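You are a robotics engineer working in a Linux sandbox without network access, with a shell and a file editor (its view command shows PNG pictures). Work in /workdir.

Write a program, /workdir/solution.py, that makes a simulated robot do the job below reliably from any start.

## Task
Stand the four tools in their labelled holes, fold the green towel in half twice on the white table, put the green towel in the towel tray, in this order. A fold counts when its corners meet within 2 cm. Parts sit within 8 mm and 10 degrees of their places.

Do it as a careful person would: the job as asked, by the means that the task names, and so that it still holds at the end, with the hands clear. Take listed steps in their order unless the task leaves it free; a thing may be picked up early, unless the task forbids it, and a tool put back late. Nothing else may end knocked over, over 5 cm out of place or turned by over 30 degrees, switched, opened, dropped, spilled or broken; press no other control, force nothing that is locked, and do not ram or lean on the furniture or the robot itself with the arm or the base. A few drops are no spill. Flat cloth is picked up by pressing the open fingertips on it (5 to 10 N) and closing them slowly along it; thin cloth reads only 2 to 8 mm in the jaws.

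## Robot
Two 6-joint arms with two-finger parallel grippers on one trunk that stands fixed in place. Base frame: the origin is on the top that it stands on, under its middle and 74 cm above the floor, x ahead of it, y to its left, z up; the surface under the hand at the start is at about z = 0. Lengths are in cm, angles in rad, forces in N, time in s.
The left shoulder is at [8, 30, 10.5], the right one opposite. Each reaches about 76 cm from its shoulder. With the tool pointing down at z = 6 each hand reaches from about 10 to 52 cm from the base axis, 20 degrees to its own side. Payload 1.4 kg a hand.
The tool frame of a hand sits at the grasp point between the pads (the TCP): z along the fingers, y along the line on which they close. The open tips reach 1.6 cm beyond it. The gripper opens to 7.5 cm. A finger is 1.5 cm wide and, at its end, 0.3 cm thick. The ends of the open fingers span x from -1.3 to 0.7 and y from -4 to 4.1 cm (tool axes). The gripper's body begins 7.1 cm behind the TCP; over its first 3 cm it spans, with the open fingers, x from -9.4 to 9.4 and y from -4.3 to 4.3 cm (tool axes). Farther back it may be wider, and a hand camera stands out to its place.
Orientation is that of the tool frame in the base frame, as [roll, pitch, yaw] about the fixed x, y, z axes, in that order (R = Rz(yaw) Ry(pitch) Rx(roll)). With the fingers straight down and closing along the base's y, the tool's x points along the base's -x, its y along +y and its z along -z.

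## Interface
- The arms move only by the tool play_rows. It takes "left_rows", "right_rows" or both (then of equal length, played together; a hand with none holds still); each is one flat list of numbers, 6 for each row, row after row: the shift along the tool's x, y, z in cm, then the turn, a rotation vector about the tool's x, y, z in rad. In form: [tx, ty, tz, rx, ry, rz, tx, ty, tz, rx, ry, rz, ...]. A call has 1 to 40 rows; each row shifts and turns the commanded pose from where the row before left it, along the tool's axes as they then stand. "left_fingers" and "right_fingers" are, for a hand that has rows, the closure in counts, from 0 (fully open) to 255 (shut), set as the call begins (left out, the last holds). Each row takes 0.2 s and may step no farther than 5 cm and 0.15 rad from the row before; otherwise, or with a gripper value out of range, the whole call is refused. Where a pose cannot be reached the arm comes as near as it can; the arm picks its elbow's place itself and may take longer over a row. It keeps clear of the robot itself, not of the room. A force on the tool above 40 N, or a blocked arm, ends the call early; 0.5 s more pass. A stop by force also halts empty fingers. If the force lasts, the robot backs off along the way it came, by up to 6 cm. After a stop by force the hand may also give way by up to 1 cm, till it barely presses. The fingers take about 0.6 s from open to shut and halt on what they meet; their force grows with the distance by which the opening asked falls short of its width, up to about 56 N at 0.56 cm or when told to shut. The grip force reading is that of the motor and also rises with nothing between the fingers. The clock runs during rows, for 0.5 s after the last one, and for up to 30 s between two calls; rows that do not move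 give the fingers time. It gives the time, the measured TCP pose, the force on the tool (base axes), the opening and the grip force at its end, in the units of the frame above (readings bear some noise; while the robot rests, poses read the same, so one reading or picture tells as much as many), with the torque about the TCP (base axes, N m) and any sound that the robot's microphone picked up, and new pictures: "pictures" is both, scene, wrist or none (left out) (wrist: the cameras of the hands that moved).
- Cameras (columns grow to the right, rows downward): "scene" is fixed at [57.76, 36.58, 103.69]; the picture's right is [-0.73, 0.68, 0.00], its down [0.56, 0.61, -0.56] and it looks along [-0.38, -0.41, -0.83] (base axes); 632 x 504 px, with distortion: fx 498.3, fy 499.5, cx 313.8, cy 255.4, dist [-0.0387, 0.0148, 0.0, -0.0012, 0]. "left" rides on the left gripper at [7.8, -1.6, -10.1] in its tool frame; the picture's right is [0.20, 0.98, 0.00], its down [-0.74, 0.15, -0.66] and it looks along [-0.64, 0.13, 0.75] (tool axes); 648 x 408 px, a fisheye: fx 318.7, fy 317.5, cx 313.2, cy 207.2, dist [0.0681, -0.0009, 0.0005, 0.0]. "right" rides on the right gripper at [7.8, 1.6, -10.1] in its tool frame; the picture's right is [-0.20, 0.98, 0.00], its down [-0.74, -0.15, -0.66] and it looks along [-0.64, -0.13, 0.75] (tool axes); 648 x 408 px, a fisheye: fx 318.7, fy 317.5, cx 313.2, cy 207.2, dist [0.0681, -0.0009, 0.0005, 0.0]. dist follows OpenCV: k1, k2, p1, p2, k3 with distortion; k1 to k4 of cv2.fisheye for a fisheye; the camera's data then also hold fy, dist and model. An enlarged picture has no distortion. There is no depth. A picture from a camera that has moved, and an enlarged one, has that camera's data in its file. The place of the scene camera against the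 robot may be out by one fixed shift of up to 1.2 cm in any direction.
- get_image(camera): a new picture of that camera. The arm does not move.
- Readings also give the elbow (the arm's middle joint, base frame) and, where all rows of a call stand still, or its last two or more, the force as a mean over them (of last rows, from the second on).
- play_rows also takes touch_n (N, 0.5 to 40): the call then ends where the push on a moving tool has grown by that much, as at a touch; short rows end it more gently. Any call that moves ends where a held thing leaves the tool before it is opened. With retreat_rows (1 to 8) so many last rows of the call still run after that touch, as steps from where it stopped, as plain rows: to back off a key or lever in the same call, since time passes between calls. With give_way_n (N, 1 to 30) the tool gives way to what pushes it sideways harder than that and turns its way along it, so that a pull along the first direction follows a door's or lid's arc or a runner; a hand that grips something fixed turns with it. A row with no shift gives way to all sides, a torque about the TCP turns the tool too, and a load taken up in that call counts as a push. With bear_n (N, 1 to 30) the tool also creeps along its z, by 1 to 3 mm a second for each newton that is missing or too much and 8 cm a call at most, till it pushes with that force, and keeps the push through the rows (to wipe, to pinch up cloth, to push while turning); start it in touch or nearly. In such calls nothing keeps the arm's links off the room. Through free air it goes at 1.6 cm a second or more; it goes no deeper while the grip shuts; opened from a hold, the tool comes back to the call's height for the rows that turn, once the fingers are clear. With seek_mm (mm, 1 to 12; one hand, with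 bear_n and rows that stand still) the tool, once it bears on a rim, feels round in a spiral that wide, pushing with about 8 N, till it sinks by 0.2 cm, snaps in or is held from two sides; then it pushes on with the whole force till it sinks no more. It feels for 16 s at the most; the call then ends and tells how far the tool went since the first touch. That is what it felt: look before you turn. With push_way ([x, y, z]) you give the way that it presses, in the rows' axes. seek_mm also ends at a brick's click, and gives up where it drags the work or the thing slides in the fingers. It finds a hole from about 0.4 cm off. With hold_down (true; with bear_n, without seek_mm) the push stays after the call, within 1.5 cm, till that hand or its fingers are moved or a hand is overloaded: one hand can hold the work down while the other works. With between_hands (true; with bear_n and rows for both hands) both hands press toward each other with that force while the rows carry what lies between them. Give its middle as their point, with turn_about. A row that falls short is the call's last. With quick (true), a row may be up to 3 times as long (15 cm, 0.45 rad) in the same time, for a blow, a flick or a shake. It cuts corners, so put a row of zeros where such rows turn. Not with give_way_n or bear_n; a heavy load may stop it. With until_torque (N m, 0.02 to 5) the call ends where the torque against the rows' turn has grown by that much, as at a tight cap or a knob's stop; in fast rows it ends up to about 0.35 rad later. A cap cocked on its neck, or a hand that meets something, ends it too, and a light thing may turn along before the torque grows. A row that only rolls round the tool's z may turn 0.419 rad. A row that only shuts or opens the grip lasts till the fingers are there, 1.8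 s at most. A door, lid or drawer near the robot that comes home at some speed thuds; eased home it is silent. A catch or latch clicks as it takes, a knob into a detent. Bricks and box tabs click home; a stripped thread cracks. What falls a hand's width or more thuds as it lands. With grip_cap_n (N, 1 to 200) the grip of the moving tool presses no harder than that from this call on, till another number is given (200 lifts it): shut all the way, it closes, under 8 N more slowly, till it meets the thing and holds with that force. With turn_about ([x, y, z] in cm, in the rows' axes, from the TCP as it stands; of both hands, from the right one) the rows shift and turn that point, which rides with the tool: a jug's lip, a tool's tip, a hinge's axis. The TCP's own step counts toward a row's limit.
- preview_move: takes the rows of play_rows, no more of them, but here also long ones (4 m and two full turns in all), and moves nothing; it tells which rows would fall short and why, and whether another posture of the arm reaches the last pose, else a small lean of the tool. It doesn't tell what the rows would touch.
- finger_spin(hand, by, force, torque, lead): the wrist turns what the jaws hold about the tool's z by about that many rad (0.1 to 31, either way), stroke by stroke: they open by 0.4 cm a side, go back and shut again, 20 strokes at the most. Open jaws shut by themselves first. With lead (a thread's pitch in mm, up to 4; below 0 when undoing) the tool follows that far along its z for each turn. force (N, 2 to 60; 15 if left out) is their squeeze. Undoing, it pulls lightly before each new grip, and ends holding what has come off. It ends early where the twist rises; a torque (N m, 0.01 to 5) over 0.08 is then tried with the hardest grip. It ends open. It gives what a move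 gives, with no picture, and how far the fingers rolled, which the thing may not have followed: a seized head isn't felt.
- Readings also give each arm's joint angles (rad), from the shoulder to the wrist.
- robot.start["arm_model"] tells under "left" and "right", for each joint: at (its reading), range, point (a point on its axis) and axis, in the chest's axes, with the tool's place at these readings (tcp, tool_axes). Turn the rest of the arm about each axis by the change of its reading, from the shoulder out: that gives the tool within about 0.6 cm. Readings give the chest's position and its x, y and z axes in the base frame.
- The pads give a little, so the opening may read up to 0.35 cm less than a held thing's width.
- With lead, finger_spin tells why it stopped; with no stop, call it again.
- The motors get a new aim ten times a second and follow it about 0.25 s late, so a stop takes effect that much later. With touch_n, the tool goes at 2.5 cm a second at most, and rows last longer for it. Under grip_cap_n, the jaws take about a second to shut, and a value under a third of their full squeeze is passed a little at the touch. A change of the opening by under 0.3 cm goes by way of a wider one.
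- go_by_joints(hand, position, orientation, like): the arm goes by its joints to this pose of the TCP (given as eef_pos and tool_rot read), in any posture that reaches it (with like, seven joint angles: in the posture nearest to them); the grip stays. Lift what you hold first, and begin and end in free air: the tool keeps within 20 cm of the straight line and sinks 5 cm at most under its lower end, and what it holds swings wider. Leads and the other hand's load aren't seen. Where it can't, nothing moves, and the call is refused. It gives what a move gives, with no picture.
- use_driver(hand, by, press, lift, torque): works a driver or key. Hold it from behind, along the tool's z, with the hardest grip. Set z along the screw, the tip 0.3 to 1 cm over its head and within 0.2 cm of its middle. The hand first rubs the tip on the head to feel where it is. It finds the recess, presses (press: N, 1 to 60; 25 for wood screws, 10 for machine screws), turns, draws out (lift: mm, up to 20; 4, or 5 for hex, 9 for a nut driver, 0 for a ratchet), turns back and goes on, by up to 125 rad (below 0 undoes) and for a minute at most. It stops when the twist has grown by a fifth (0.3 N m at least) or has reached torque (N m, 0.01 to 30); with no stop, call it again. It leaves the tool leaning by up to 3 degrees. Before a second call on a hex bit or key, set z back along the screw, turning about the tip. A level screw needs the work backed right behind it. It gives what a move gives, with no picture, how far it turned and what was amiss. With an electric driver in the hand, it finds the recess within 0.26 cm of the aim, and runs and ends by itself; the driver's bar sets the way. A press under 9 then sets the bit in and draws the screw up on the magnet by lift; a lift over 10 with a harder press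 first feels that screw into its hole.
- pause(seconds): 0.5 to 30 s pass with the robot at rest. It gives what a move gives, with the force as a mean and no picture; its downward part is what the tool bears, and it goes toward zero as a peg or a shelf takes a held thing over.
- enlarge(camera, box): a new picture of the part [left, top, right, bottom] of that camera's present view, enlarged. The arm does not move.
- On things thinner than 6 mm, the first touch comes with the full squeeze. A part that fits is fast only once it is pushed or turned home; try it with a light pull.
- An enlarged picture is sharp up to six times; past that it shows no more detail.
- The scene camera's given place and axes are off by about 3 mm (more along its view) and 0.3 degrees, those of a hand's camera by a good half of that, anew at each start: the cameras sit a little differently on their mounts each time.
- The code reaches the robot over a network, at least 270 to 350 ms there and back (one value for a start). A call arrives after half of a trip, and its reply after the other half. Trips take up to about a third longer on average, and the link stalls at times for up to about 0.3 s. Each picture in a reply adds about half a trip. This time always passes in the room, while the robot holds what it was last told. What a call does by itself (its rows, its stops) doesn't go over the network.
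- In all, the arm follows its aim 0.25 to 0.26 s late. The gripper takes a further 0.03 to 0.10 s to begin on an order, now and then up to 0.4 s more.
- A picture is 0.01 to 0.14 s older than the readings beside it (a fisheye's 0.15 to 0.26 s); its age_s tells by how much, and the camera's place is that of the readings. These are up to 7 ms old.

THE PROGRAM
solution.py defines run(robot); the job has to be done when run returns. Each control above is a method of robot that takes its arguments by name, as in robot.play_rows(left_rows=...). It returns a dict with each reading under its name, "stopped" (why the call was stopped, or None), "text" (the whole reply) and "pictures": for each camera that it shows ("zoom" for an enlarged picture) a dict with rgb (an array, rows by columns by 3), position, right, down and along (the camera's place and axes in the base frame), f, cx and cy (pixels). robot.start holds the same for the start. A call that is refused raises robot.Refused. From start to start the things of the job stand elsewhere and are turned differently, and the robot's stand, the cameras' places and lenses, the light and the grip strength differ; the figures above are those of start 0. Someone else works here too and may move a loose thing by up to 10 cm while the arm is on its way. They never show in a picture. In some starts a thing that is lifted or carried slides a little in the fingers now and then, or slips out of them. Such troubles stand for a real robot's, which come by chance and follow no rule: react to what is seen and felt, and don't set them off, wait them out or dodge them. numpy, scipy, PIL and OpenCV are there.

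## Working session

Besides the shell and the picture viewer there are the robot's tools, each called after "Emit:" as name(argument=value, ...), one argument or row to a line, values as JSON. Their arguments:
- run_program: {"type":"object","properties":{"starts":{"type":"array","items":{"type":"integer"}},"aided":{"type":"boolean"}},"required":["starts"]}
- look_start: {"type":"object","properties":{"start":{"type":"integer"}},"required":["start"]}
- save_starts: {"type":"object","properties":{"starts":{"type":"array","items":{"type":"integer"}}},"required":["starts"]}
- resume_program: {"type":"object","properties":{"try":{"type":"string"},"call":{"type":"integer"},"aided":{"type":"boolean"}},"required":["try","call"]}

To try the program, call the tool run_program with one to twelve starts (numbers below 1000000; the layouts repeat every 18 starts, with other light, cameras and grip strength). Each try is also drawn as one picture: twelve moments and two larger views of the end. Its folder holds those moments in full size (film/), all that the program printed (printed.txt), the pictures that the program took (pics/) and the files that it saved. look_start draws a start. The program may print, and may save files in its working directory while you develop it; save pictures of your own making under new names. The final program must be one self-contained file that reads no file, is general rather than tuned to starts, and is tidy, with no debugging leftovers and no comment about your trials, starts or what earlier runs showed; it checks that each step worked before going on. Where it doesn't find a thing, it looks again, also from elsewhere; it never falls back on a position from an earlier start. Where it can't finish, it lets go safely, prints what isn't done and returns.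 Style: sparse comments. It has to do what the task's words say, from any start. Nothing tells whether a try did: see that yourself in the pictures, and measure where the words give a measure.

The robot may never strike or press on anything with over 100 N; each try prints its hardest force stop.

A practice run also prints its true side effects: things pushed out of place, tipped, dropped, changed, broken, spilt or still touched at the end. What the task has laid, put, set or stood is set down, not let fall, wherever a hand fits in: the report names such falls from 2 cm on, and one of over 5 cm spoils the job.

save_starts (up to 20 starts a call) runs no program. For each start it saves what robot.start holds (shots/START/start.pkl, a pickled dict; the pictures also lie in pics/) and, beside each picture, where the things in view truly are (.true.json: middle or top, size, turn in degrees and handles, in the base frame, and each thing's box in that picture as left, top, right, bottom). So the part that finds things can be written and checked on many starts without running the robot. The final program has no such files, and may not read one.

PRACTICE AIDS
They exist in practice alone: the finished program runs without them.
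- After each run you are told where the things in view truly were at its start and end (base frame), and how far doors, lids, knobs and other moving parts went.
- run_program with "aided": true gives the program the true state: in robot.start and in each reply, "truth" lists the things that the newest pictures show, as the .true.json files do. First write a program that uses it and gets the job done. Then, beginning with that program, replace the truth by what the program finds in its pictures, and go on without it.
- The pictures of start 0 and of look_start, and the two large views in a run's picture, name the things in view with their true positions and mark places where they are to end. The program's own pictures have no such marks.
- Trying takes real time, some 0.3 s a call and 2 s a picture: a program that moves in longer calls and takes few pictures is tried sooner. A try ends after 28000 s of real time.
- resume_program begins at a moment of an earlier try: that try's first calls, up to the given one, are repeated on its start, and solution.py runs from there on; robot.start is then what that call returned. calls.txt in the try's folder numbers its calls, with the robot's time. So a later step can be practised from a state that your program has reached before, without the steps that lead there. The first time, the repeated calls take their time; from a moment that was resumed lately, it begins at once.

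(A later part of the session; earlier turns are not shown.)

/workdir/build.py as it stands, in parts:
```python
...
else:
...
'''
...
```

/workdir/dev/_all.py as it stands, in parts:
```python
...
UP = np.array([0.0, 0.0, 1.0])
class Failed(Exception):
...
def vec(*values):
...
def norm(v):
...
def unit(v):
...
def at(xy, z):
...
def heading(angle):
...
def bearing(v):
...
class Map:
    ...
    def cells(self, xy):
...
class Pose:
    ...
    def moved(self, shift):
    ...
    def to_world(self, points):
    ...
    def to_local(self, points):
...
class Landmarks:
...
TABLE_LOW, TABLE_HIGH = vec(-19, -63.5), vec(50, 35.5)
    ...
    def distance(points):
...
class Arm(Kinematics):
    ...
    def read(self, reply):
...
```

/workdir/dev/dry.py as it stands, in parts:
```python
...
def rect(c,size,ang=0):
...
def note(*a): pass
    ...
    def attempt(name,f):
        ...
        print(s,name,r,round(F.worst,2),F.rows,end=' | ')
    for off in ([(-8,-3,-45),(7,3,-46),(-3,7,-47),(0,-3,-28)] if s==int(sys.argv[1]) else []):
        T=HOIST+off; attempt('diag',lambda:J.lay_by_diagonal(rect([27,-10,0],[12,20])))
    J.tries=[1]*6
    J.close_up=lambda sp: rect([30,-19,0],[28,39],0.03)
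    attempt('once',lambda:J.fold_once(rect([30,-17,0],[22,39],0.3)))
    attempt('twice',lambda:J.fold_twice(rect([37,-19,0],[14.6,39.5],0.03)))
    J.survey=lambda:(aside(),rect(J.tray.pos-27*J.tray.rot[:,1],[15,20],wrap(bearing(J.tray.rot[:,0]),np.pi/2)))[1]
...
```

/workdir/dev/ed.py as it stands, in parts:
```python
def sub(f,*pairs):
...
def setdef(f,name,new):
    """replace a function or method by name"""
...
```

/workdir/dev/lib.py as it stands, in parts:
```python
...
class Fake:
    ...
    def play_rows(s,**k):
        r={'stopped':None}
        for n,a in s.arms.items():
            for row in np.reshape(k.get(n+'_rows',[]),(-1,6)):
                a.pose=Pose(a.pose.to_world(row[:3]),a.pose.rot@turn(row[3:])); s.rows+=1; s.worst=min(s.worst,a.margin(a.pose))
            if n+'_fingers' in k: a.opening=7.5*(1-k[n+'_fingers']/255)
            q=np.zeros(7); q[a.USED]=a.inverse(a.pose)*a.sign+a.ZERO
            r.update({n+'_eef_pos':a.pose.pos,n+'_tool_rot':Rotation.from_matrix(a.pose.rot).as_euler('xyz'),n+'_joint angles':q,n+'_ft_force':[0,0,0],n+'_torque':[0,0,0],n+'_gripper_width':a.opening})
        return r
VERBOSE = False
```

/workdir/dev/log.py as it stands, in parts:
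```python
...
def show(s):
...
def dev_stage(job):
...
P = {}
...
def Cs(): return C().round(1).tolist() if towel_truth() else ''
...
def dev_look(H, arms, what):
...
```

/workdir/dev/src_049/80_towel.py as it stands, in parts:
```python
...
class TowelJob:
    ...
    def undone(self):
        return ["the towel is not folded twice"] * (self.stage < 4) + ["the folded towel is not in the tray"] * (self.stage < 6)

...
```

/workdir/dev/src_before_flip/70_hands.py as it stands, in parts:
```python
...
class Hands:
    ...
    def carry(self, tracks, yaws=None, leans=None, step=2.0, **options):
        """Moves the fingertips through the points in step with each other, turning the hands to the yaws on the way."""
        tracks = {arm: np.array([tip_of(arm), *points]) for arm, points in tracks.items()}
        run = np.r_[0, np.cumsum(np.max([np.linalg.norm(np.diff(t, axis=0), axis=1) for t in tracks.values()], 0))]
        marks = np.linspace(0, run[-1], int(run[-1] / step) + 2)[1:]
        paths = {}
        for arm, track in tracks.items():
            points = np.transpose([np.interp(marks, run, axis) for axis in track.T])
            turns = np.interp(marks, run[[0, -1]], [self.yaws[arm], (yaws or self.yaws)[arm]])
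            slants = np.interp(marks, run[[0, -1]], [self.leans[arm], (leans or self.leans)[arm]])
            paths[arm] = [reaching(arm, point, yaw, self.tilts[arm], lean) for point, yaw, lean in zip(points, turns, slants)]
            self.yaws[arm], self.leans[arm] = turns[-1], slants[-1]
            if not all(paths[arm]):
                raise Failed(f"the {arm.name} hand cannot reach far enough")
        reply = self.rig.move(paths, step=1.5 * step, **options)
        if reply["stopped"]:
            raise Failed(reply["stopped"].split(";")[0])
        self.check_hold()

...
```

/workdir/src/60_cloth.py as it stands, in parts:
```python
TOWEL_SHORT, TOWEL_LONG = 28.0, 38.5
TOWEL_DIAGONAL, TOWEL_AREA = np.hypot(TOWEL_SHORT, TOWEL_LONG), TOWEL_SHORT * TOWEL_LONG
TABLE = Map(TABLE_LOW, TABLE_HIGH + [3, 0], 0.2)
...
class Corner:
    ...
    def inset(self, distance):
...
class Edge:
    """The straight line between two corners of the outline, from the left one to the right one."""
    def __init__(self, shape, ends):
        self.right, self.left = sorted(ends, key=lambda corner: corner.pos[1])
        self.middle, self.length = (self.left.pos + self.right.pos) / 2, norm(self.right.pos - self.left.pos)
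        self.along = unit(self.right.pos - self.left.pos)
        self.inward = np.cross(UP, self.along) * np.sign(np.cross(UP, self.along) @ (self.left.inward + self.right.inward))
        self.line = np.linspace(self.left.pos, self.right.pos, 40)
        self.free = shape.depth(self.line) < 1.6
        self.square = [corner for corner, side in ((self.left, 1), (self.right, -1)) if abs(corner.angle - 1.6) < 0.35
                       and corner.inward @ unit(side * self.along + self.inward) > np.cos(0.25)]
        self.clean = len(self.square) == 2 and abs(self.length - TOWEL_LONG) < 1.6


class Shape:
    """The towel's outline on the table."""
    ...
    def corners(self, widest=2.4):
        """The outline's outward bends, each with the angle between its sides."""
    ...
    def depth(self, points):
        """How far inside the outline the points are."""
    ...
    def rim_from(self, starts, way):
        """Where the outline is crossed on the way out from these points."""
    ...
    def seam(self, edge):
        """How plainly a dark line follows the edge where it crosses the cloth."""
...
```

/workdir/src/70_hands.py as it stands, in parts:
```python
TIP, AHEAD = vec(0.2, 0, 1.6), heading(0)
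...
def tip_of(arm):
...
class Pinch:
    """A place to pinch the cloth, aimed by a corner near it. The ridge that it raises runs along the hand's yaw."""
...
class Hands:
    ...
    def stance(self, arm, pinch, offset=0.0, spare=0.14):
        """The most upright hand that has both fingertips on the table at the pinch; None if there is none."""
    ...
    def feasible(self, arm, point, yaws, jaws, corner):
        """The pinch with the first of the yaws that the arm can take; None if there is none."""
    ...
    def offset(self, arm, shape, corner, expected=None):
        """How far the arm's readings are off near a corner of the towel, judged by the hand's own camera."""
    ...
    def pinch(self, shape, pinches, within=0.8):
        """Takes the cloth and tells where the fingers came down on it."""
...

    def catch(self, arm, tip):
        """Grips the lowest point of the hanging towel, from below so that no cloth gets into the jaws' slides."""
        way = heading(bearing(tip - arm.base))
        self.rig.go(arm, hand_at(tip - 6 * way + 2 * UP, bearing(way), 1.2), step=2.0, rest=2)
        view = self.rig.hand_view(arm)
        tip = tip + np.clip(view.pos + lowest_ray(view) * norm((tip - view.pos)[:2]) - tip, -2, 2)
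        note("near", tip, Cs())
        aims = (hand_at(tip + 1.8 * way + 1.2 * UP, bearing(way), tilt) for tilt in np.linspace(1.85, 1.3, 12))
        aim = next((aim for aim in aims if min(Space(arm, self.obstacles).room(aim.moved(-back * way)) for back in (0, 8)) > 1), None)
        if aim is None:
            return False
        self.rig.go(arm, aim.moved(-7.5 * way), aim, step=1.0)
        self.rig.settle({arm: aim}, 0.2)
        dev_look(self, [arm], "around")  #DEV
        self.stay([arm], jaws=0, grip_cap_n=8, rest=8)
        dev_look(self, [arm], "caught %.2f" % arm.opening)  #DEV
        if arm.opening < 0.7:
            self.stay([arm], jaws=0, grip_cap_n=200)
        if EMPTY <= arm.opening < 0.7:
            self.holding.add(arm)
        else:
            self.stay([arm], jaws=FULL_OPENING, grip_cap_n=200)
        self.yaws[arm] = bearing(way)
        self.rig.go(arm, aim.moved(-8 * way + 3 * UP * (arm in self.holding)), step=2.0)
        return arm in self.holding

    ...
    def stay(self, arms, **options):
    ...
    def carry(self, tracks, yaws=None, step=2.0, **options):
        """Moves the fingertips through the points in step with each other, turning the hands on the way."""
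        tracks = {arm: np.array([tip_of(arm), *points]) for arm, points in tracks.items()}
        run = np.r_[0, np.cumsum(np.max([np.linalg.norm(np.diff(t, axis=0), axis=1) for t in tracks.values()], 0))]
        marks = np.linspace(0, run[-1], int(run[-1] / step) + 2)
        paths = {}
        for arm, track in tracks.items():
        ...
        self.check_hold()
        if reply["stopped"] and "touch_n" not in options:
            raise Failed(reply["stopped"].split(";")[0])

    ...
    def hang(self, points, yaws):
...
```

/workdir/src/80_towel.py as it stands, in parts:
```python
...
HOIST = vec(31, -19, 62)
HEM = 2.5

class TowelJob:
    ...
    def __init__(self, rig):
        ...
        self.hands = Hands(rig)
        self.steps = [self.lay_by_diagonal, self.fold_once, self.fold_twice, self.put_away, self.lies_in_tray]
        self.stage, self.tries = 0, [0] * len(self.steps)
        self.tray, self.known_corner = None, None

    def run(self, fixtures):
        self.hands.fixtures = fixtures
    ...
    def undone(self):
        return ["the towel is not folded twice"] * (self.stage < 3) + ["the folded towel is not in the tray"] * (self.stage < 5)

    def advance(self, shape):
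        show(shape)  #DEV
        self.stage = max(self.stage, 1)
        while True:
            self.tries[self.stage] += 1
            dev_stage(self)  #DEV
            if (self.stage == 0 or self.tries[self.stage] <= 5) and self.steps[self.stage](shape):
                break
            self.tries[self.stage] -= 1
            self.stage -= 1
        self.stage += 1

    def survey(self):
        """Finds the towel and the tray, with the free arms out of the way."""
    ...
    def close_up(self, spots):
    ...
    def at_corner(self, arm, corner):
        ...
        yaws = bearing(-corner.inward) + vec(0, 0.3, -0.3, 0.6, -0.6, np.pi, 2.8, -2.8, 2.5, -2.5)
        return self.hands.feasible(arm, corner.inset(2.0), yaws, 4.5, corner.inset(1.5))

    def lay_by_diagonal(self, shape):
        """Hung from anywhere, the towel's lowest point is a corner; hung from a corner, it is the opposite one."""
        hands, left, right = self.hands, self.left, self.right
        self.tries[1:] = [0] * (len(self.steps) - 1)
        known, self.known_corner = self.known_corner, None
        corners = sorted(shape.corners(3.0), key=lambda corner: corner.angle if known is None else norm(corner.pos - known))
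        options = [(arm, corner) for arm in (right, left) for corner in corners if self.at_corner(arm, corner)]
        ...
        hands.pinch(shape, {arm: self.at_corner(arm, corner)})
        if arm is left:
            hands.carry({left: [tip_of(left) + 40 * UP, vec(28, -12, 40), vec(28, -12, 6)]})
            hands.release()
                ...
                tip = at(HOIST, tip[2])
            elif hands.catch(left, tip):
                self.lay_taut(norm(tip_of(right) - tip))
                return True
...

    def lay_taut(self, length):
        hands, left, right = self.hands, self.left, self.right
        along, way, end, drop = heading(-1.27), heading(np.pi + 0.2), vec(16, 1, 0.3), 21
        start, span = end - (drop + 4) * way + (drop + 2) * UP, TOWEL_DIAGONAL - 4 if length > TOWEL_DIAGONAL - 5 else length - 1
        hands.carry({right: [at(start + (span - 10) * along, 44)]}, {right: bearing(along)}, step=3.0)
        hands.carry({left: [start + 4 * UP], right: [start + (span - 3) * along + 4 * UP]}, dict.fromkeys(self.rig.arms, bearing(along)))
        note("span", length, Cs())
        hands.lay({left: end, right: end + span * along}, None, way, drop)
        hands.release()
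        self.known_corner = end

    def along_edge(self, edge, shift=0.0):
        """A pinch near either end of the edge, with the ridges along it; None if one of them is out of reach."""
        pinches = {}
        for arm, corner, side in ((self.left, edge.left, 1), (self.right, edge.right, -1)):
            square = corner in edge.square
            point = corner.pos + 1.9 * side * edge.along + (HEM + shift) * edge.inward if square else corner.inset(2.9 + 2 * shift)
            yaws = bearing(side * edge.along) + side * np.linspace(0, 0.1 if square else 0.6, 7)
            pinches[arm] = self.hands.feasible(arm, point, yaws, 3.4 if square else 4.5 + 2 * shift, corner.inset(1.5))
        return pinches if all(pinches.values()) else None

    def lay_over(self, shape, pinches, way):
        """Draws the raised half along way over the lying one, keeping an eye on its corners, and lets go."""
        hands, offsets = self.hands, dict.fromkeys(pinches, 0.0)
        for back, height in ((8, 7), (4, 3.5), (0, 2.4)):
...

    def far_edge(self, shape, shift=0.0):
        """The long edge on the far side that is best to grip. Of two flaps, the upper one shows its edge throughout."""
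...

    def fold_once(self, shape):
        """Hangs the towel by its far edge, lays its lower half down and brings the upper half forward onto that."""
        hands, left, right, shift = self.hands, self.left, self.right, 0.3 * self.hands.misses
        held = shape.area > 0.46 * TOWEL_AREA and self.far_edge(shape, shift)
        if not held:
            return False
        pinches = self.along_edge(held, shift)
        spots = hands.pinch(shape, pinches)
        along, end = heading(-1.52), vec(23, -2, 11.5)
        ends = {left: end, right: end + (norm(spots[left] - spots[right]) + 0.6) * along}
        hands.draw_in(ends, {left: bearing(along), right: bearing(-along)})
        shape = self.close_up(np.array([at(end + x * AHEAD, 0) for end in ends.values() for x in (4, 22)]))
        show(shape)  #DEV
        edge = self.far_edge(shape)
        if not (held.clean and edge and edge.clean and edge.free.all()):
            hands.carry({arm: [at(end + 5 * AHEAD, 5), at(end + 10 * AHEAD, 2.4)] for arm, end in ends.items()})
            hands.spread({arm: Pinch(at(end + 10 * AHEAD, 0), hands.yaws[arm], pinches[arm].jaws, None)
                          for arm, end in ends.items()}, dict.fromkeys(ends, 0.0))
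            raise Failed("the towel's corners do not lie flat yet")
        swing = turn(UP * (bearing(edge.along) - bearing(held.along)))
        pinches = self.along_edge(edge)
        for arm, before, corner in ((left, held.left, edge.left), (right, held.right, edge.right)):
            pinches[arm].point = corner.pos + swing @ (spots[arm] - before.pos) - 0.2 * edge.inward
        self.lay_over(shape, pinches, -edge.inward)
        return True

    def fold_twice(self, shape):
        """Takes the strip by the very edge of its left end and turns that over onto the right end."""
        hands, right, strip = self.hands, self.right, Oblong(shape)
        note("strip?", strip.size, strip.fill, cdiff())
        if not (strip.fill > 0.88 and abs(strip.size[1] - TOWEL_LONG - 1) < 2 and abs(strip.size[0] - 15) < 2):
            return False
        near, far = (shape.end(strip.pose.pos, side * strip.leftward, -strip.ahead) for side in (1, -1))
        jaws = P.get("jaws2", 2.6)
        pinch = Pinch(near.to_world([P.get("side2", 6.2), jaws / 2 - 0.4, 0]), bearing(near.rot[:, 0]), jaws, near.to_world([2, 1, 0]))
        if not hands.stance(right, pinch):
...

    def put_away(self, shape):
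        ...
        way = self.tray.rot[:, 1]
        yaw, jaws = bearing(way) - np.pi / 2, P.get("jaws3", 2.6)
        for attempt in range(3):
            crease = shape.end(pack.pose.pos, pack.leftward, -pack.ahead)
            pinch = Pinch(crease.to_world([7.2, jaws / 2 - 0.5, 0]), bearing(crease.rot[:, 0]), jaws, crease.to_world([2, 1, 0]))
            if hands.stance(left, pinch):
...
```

```bash
cd /workdir && grep -E "sighted|near|around|caught" runs/050_start23/notes.txt | cut -c1-200; grep -E "sighted|near|around|caught" runs/050_start30/notes.txt | cut -c1-200;  python3 dev/lm.py 4 400 full 50_23 132 134 139 153 172 209 50_30 95 100
```

```text
[129 271s] sighted [ 28.44 -19.88  20.5 ] 27.501 [[26.8, -19.7, 39.4], [27.6, -20.9, 63.2], [27.3, -17.7, 29.9], [27.1, -19.4, 20.7]]
[133 277s] sighted [ 27.96 -18.16  20.34] 26.181 [[27.0, -19.6, 39.5], [27.5, -20.9, 63.2], [27.4, -17.6, 29.9], [27.3, -19.3, 20.7]]
[135 279s] near [ 28.01 -18.13  20.47] [[27.0, -19.6, 39.5], [27.5, -20.9, 63.2], [27.5, -17.6, 29.9], [27.3, -19.3, 20.7]]
[139 286s] around [[28.8, -19.9, 21.5]] [[27.0, -19.7, 39.5], [27.5, -20.9, 63.2], [27.4, -17.7, 29.9], [27.3, -19.4, 20.7]]
[141 293s] caught 0.00 [[28.9, -19.8, 21.6]] [[27.1, -19.6, 39.5], [27.5, -20.9, 63.2], [27.6, -17.8, 30.0], [27.8, -20.1, 20.9]]
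[148 304s] sighted [ 28.82 -19.68  20.37] 29.695 [[26.9, -19.6, 39.6], [27.5, -20.9, 63.2], [26.9, -17.9, 30.0], [27.2, -19.2, 20.8]]
[150 306s] near [ 28.63 -19.79  20.67] [[26.8, -19.7, 39.6], [27.5, -20.9, 63.2], [26.9, -18.0, 30.0], [27.1, -19.3, 20.8]]
[153 312s] around [[29.5, -21.5, 22.0]] [[27.1, -19.9, 39.5], [27.5, -20.9, 63.3], [27.7, -18.0, 30.0], [28.0, -20.2, 20.9]]
[155 319s] caught 0.00 [[29.5, -21.5, 21.7]] [[27.2, -20.2, 39.5], [27.5, -20.9, 63.3], [27.9, -18.2, 30.0], [29.1, -21.2, 21.0]]
[162 330s] sighted [ 27.85 -16.38  20.27] 24.662 [[27.2, -19.6, 39.7], [27.5, -20.9, 63.3], [27.9, -17.3, 29.9], [28.4, -19.2, 20.7]]
[167 341s] sighted [ 29.57 -18.46  20.66] 26.685 [[27.7, -19.7, 40.1], [28.3, -20.9, 63.6], [28.4, -17.6, 30.3], [28.9, -19.5, 21.1]]
[169 344s] near [ 29.61 -18.43  20.78] [[27.8, -19.7, 40.1], [28.3, -20.9, 63.6], [28.5, -17.6, 30.3], [28.9, -19.5, 21.1]]
[172 349s] around [[30.5, -20.1, 21.9]] [[27.8, -19.7, 40.1], [28.3, -20.9, 63.6], [28.5, -17.5, 30.3], [29.0, -19.5, 21.1]]
[174 357s] caught 0.00 [[30.6, -20.2, 21.8]] [[27.9, -19.8, 40.0], [28.4, -20.9, 63.6], [28.7, -17.8, 30.3], [29.6, -20.3, 21.3]]
Trying again: the towel's lowest corner was not caught
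[200 430s] sighted [ 31.68 -15.64  22.35] 25.775 [[31.2, -16.4, 22.8], [22.4, -20.9, 29.3], [29.9, -17.4, 61.5], [29.4, -22.9, 47.3]]
[204 437s] sighted [ 32.01 -15.46  22.36] 28.195 [[31.2, -16.4, 22.8], [22.4, -21.0, 29.3], [29.9, -17.4, 61.5], [29.3, -22.9, 47.3]]
[206 440s] near [ 31.99 -15.48  22.44] [[31.2, -16.5, 22.8], [22.2, -20.9, 29.3], [29.9, -17.4, 61.5], [29.3, -22.9, 47.3]]
[209 445s] around [[32.9, -17.1, 23.8]] [[31.6, -17.0, 22.8], [22.5, -20.6, 29.2], [29.9, -17.4, 61.5], [29.6, -22.9, 47.3]]
[211 452s] caught 0.26 [[33.0, -17.2, 23.5]] [[31.9, -19.0, 23.0], [21.5, -18.8, 29.2], [29.9, -17.4, 61.5], [29.5, -23.2, 47.4]]
[96 203s] sighted [ 30.1  -16.61  17.68] 25.36 [[30.0, -18.3, 37.0], [29.8, -19.7, 60.9], [30.3, -16.4, 27.5], [30.2, -18.1, 18.4]]
[98 206s] near [ 30.27 -16.5   17.92] [[29.9, -18.3, 37.0], [29.8, -19.7, 60.9], [30.3, -16.4, 27.5], [30.1, -18.1, 18.4]]
[100 210s] around [[31.1, -18.0, 19.2]] [[29.9, -18.3, 37.0], [29.8, -19.7, 60.9], [30.3, -16.4, 27.5], [30.2, -18.1, 18.4]]
[102 218s] caught 0.00 [[31.1, -18.1, 19.0]] [[29.8, -18.4, 37.0], [29.7, -19.7, 60.9], [30.1, -16.7, 27.5], [30.5, -18.9, 18.5]]
[109 228s] sighted [ 30.69 -17.23  17.71] 28.645 [[30.0, -18.2, 37.0], [29.7, -19.7, 61.0], [30.3, -16.3, 27.5], [30.3, -17.9, 18.4]]
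[111 231s] near [ 30.74 -17.2   18.09] [[29.8, -18.3, 37.1], [29.7, -19.7, 61.0], [30.1, -16.4, 27.6], [30.1, -18.0, 18.4]]
[114 236s] around [[31.6, -18.9, 19.3]] [[29.9, -18.4, 37.0], [29.7, -19.7, 61.0], [30.1, -16.6, 27.6], [30.5, -18.7, 18.5]]
[116 244s] caught 0.11 [[31.7, -18.9, 19.2]] [[30.1, -17.7, 37.4], [29.7, -19.7, 61.0], [29.9, -15.1, 27.3], [29.3, -16.3, 18.9]]
```

View /workdir/v/m.png

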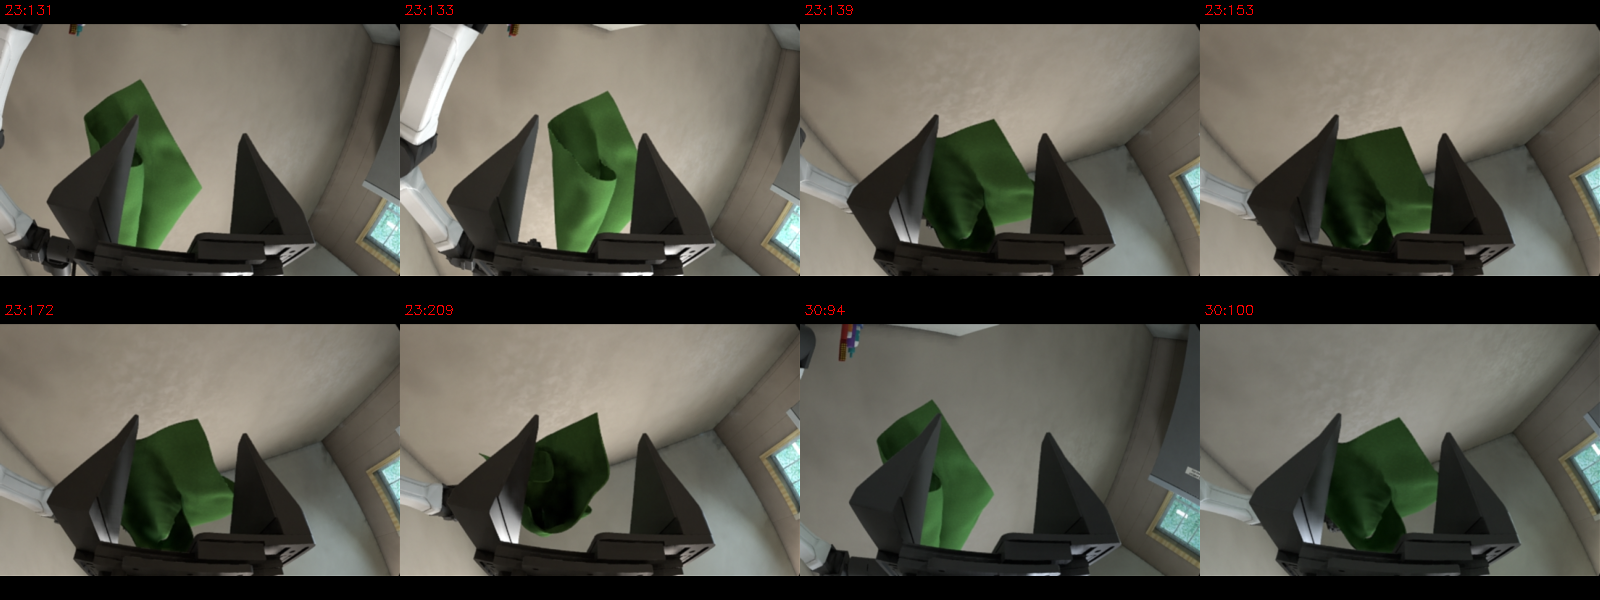

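```bash
cd /workdir && cp -r src dev/src_056 && python3 - <<'E'
exec(open('dev/ed.py').read())
f='70_hands.py'
setdef(f,'spread','')
sub(f,'def catch(self, arm, tip):','def catch(self, arm, tip, depth):','tip + 1.8 * way + 1.2 * UP','tip + depth * (way + 0.6 * UP)')
setdef(f,'lay','''
    def tighten(self, most):
        """Draws the right hand away until the cloth between the hands is taut, and gives their distance."""
        left, right = self.rig.arms
        for _ in range(7):
            span = tip_of(right) - tip_of(left)
            pulls = vec(left.force @ unit(span), -right.force @ unit(span))
            note("taut?", norm(span), pulls)
            if norm(span) > most - 0.7 or pulls.min() > 2 and pulls.mean() > 3.5:
                break
            self.carry({left: [tip_of(left)], right: [tip_of(right) + min(2, most - norm(span)) * unit(span)]}, rest=3)
        return norm(tip_of(right) - tip_of(left))

    def lay(self, ends, way, profile):
        """Draws the hanging cloth along way and down; the profile gives distances before the ends and heights."""
        self.carry({arm: [at(end - back * way, self.levels[arm] + height) for back, height in profile]
                    for arm, end in ends.items()}, step=1.6, rest=1)
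''')
setdef(f,'draw_in','')
sub(f,'if reply["stopped"] and "touch_n" not in options:','if reply["stopped"]:')
f='80_towel.py'
sub(f,'[self.lay_by_diagonal, self.fold_once,','[self.unravel, self.smooth, self.fold_once,',
 '(self.stage < 3)','(self.stage < 4)','(self.stage < 5)','(self.stage < 6)','HEM = 2.5','HEM, BITE = 2.5, 2.6',
 'def lay_by_diagonal','def unravel',
 '''        self.tries[1:] = [0] * (len(self.steps) - 1)
        known, self.known_corner = self.known_corner, None
''','''        known = self.known_corner if hands.misses < 2 else None
''','''        if arm is left:
            hands.carry({left: [tip_of(left) + 40''','''        self.known_corner = None
        if arm is left:
            hands.carry({left: [tip_of(left) + 40''',
 'corner.inset(2.0), yaws','corner.inset(2.0 + self.hands.misses), yaws',
 'hands.catch(left, tip):','hands.catch(left, tip, 2.2 + 0.6 * attempt):')
setdef(f,'advance','''
    def advance(self, shape):
        show(shape)  #DEV
        self.stage = max(self.stage, 2)
        while True:
            self.tries[self.stage] += 1
            dev_stage(self)  #DEV
            self.tries[self.stage + 1:] = [0] * len(self.tries[self.stage + 1:])
            if (self.stage == 0 or self.tries[self.stage] <= 4) and self.steps[self.stage](shape):
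                break
            self.stage -= 1
        self.stage += 1
''')
setdef(f,'lay_taut','''
    def lay_taut(self, length):
        """Lays the towel down by its diagonal. One hand then changes over to a trailing corner, to get hold of a long edge."""
        hands, left, right = self.hands, self.left, self.right
        along, way, end = heading(-1.27), heading(np.pi + 0.2), vec(16, 1, 0)
        start, span = end - 25 * way + 27 * UP, min(length, TOWEL_DIAGONAL - 4)
        hands.carry({right: [at(start + (span - 10) * along, 44)]}, {right: bearing(along)}, step=3.0)
        hands.carry({left: [start], right: [start + span * along]}, dict.fromkeys(self.rig.arms, bearing(along)), rest=3)
        span = hands.tighten(TOWEL_DIAGONAL - 2)
        note("span", span, Cs())
        hands.lay({left: end, right: end + span * along}, way, [(25, 23), (16, 17), (3, 3.5), (0, 1.5)])
        shape = self.close_up(np.array([end + x * along - y * way for x in (0, span) for y in (0, 20)]))
        show(shape)  #DEV
        held = {arm: Corner(at(tip_of(arm), 0) - 1.5 * side * along, side * along, 0) for arm, side in ((left, 1), (right, -1))}
        keepers = [left, right] if span > TOWEL_DIAGONAL - 9 else [left]
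        edge = self.far_edge(shape, [Edge(shape, (held[arm], corner)) for arm in keepers for corner in shape.corners()])
        if edge is None:
            self.known_corner = end
            hands.release()
            return
        taker = right if edge.left is held[left] else left
        hands.release([taker])
        self.pinch_and_smooth(shape, edge)
''')
setdef(f,'along_edge','''
    def along_edge(self, edge):
        """A pinch near each end of the edge that is not held yet, with the ridges along it; None for one out of reach."""
        pinches, shift = {}, 0.4 * self.hands.misses
        for arm, corner, side in ((self.left, edge.left, 1), (self.right, edge.right, -1)):
            square = corner in edge.square
            point = corner.pos + 1.9 * side * edge.along + (HEM + shift) * edge.inward if square else corner.inset(2.9 + 2 * shift)
            yaws = bearing(side * edge.along) + side * np.linspace(0, 0.6, 13)
            if corner.angle:
                pinches[arm] = self.hands.feasible(arm, point, yaws, (3.4 if square else 4.5) + shift, corner.inset(1.5))
        return pinches
''')
setdef(f,'lay_over','''
    def draw_in(self, taut=False):
        """Lets the towel hang before the table and draws it in over the edge, which unrolls its lower hem."""
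        hands, left, right, along = self.hands, self.left, self.right, heading(-1.52)
        end, span = vec(23, -2, 0), min(norm(tip_of(right) - tip_of(left)) + 0.5, TOWEL_LONG)
        beyond = TABLE_HIGH[0] + 5 - end[0]
        start = end + beyond * AHEAD + (TOWEL_SHORT - 3) * UP
        hands.hang({left: start, right: start + span * along}, {arm: bearing(along * -np.sign(hands.yaws[arm])) for arm in (left, right)})
        if taut:
            span = hands.tighten(TOWEL_LONG - 2)
        hands.lay({left: end, right: end + span * along}, -AHEAD, [(beyond, 16), (beyond - 7, 13), (0, 11.5)])

    def lay_short(self):
        """Puts the held edge down on the towel, leaving the far edge bare."""
        self.hands.lay({arm: tip_of(arm) + 7.5 * AHEAD for arm in self.rig.arms}, AHEAD, [(4, 5), (0, 1.8)])
        self.hands.release()

    def pinch_and_smooth(self, shape, edge):
        self.hands.pinch(shape, self.along_edge(edge))
        self.draw_in(taut=True)
        self.lay_short()

    def smooth(self, shape):
        """Draws the towel over the table by its far edge, after which the other edge lies flat."""
        edge = shape.area > 0.46 * TOWEL_AREA and self.far_edge(shape, shape.edges())
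        if edge:
            self.pinch_and_smooth(shape, edge)
        return bool(edge)
''')
setdef(f,'far_edge','''
    def far_edge(self, shape, edges):
        """The long edge on the far side that is best to grip. Of two flaps, the upper one shows its edge throughout."""
        edges = [edge for edge in edges if abs(edge.length - TOWEL_LONG) < 4.5 and edge.inward[0] < -0.5 and edge.follows_cloth
                 and (edge.left in edge.square and edge.free[:6].all() or edge.right in edge.square and edge.free[-6:].all())]
        note("flaps", [(e.left.pos[:2], e.right.pos[:2], len(e.square), e.free.all(), round(shape.seam(e), 4), round(unit(shape.view.pos - e.middle) @ e.inward, 2)) for e in edges])
        edges.sort(reverse=True, key=lambda edge: 2.0 * edge.clean + 1.0 * edge.free.all() + shape.seam(edge)
                   + 0.01 * unit(shape.view.pos - edge.middle) @ edge.inward)
        return next((edge for edge in edges if all(self.along_edge(edge).values())), None)
''')
setdef(f,'fold_once','''
    def fold_once(self, shape):
        """Hangs the towel by its far edge, lays its lower half down and brings the upper half forward onto that."""
        hands, arms = self.hands, self.rig.arms
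        held = shape.area > 0.55 * TOWEL_AREA and self.far_edge(shape, shape.edges())
        if not (held and held.clean):
            return False
        before = dict(zip(arms, held.frames(shape)))
        pinches = {arm: Pinch(end.to_world([2, BITE / 2 - 0.4, 0]), bearing(end.rot[:, 0]), BITE, end.to_world([1, 1, 0]))
                   for arm, end in before.items()}
        if not all(hands.stance(arm, pinch) for arm, pinch in pinches.items()):
            return False
        spots = hands.pinch(shape, pinches, 0.25)
        offsets = {arm: at(tip_of(arm) - spots[arm], 0) for arm in arms}
        dev_look(hands, arms, "bit1")  #DEV
        self.draw_in()
        shape = self.close_up(np.array([at(tip_of(arm) + x * AHEAD, 0) for arm in arms for x in (4, 22)]))
        show(shape)  #DEV
        edge = self.far_edge(shape, shape.edges())
        if not (edge and edge.clean):
            self.lay_short()
            raise Failed("the towel's corners do not lie flat yet")
        after = dict(zip(arms, edge.frames(shape)))
        goals = {arm: after[arm].to_world(before[arm].to_local(spots[arm]) + [0, P.get("short1", 1.0), 0]) for arm in arms}
        for back, height in ((8, 7), (3.5, 3.5)):
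            hands.lay({arm: goals[arm] + offsets[arm] for arm in arms}, -edge.inward, [(back, height)])
            offsets = {arm: hands.offset(arm, shape, after[arm].to_world([1, 1, 0]), offsets[arm]) for arm in arms}
            note("over", back, Cs())
        for profile in ([(1, 1.7), (0, 1.2)], [(0, 1.2)]):
            hands.lay({arm: goals[arm] + offsets[arm] for arm in arms}, -edge.inward, profile)
        note("aim1", list(goals.values()), list(offsets.values()), [arm.force for arm in arms])
        dev_look(hands, arms, "low1")  #DEV
        hands.release(jaws=P.get("open1", 3.0))
        return True
''')
sub(f,'jaws = P.get("jaws2", 2.6)\n        ','','P.get("side2", 6.2), jaws / 2 - 0.4, 0]), bearing(near.rot[:, 0]), jaws,','P.get("side2", 6.2), BITE / 2 - 0.4, 0]), bearing(near.rot[:, 0]), BITE,',
 'yaw, jaws = bearing(way) - np.pi / 2, P.get("jaws3", 2.6)','yaw = bearing(way) - np.pi / 2','[7.2, jaws / 2 - 0.5, 0]), bearing(crease.rot[:, 0]), jaws,','[7.2, BITE / 2 - 0.5, 0]), bearing(crease.rot[:, 0]), BITE,')
f='70_hands.py'
setdef(f,'release','''
    def release(self, arms=None, jaws=4.5):
        arms = arms or [arm for arm in self.rig.arms if arm in self.holding]
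        self.holding -= set(arms)
        if arms:
            self.stay(arms, jaws=jaws, rest=2)
            self.carry({arm: [tip_of(arm) + 6 * UP] for arm in arms})
''')
f='60_cloth.py'
sub(f,'''        self.free = shape.depth(self.line) < 1.6
''','''        self.free, self.follows_cloth = shape.depth(self.line) < 1.6, shape.depth(self.line).min() > -2.5
''','''        self.clean = len(self.square) == 2 and abs(self.length - TOWEL_LONG) < 1.6
''','''        self.clean = len(self.square) == 2 and self.free.all() and abs(self.length - TOWEL_LONG) < 1.6

    def frames(self, shape):
        """The frames at its left and its right corner; x runs along the edge, y into the cloth."""
        for corner, along in ((self.left, self.along), (self.right, -self.along)):
            frame = Pose(corner.pos, np.c_[along, self.inward, UP])
            beside, before = (frame.to_local(shape.rim_from(frame.to_world(np.linspace([1, 1, 0], [2.5, 2.5, 0], 5)), -way))
                              for way in (along, self.inward))
            yield frame.moved(np.median(beside[:, 0]) * along + np.median(before[:, 1]) * self.inward)
''')
setdef(f,'edges','''
    def edges(self):
        return [Edge(self, ends) for ends in combinations(self.corners(), 2)]
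''')
E
sed -i 's/lay_by_diagonal/unravel/' dev/dry.py
python3 - <<'E'
s=open('/workdir/dev/dry.py').read()
s=s.replace("""    for off in (""","""    def crown(k):
        al,w,e=heading(-1.27),heading(0.2),vec(16,1,0); a=e-1.5*al; b=e+46*al; c=a+k*al+23*heading(.3)
        m=np.zeros(TABLE.xy.shape[:2],np.uint8); cv2.fillConvexPoly(m,TABLE.cells(np.array([a,b,c]))[:,::-1].astype(np.int32),1); return Shape(rig.scene,m>0)
    for off in (""").replace("T=HOIST+off;","T=HOIST+off; J.close_up=lambda sp: crown(16.3 if off[0]<0 else 31.7);").replace("rect([30,-17,0],[22,39],0.3)","rect([31,-19,0],[19,39],0.05)").replace("    attempt('twice'","    attempt('smooth',lambda:J.smooth(rect([30,-17,0],[22,39],0.3)))\n    attempt('twice'")
open('/workdir/dev/dry.py','w').write(s)
E
python3 dev/dry.py 11 4 9
```

```text
11 diag True -0.2 473 | 11 diag True 0.05 490 | 11 diag True -0.24 437 | 11 diag True 0.06 563 | 11 once True -0.22 277 | 11 smooth True 0.06 265 | 11 twice True 0.06 118 | 11 put True 0.1 204 | 
4 once True -0.24 283 | 4 smooth True 0.06 265 | 4 twice True 0.06 117 | 4 put True 0.16 198 | 
9 once True -0.24 283 | 9 smooth True 0.06 272 | 9 twice True 0.06 120 | 9 put True 0.12 211 | 
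```

```bash
cd /workdir && sed -i 's/s.rows+=1; s.worst=min(s.worst,a.margin(a.pose))/s.rows+=1; s.worst=min(s.worst,a.margin(a.pose)); a.margin(a.pose)<0 and print("\\nOUT",n,tip_of(a),a.inverse(a.pose))/' dev/lib.py && python3 dev/dry.py 4 | cut -c1-200 | head -30
```

```text
OUT left [39.02 -5.76  2.38] [-0.81  0.95 -0.82  1.35  0.26  1.06]

OUT left [39.22 -5.98  3.37] [-0.81  0.95 -0.85  1.36  0.26  1.06]

OUT left [39.43 -6.2   4.35] [-0.81  0.94 -0.88  1.38  0.26  1.06]

OUT left [39.63 -6.42  5.34] [-0.81  0.94 -0.92  1.4   0.26  1.06]

OUT left [39.6  -7.05  4.65] [-0.81  0.94 -0.88  1.35  0.29  1.05]

OUT left [39.58 -7.68  3.97] [-0.81  0.93 -0.84  1.3   0.32  1.05]

OUT left [39.4 -7.8  2.6] [-0.79  0.95 -0.81  1.27  0.37  1.05]

OUT left [39.37 -7.51  2.6 ] [-0.79  0.95 -0.82  1.29  0.37  1.06]

OUT left [39.34 -7.23  2.6 ] [-0.78  0.96 -0.83  1.31  0.37  1.06]

OUT left [39.31 -6.94  2.6 ] [-0.78  0.96 -0.84  1.33  0.37  1.07]

OUT left [39.31 -6.94  2.6 ] [-0.78  0.96 -0.84  1.33  0.37  1.07]

OUT left [39.31 -6.94  2.6 ] [-0.78  0.96 -0.84  1.33  0.37  1.07]

OUT left [39.31 -6.94  2.6 ] [-0.78  0.96 -0.84  1.33  0.37  1.07]

OUT left [39.31 -6.94  2.6 ] [-0.78  0.96 -0.84  1.33  0.37  1.07]

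OUT left [39.31 -6.94  2.6 ] [-0.78  0.96 -0.84  1.33  0.37  1.07]
```

```bash
cd /workdir && sed -i 's/; a.margin(a.pose)<0 and print("\\nOUT",n,tip_of(a),a.inverse(a.pose))//' dev/lib.py && cat > dev/e26.py <<'E'
MAX_HUNTS = 3; MAX_REAL = 1300; VERBOSE = True
VARIANTS = {k: dict(side2=7.5) for k in range(0, 18, 2)}
E
python3 build.py dev dev/e26.py
```

```text
(no output)
```

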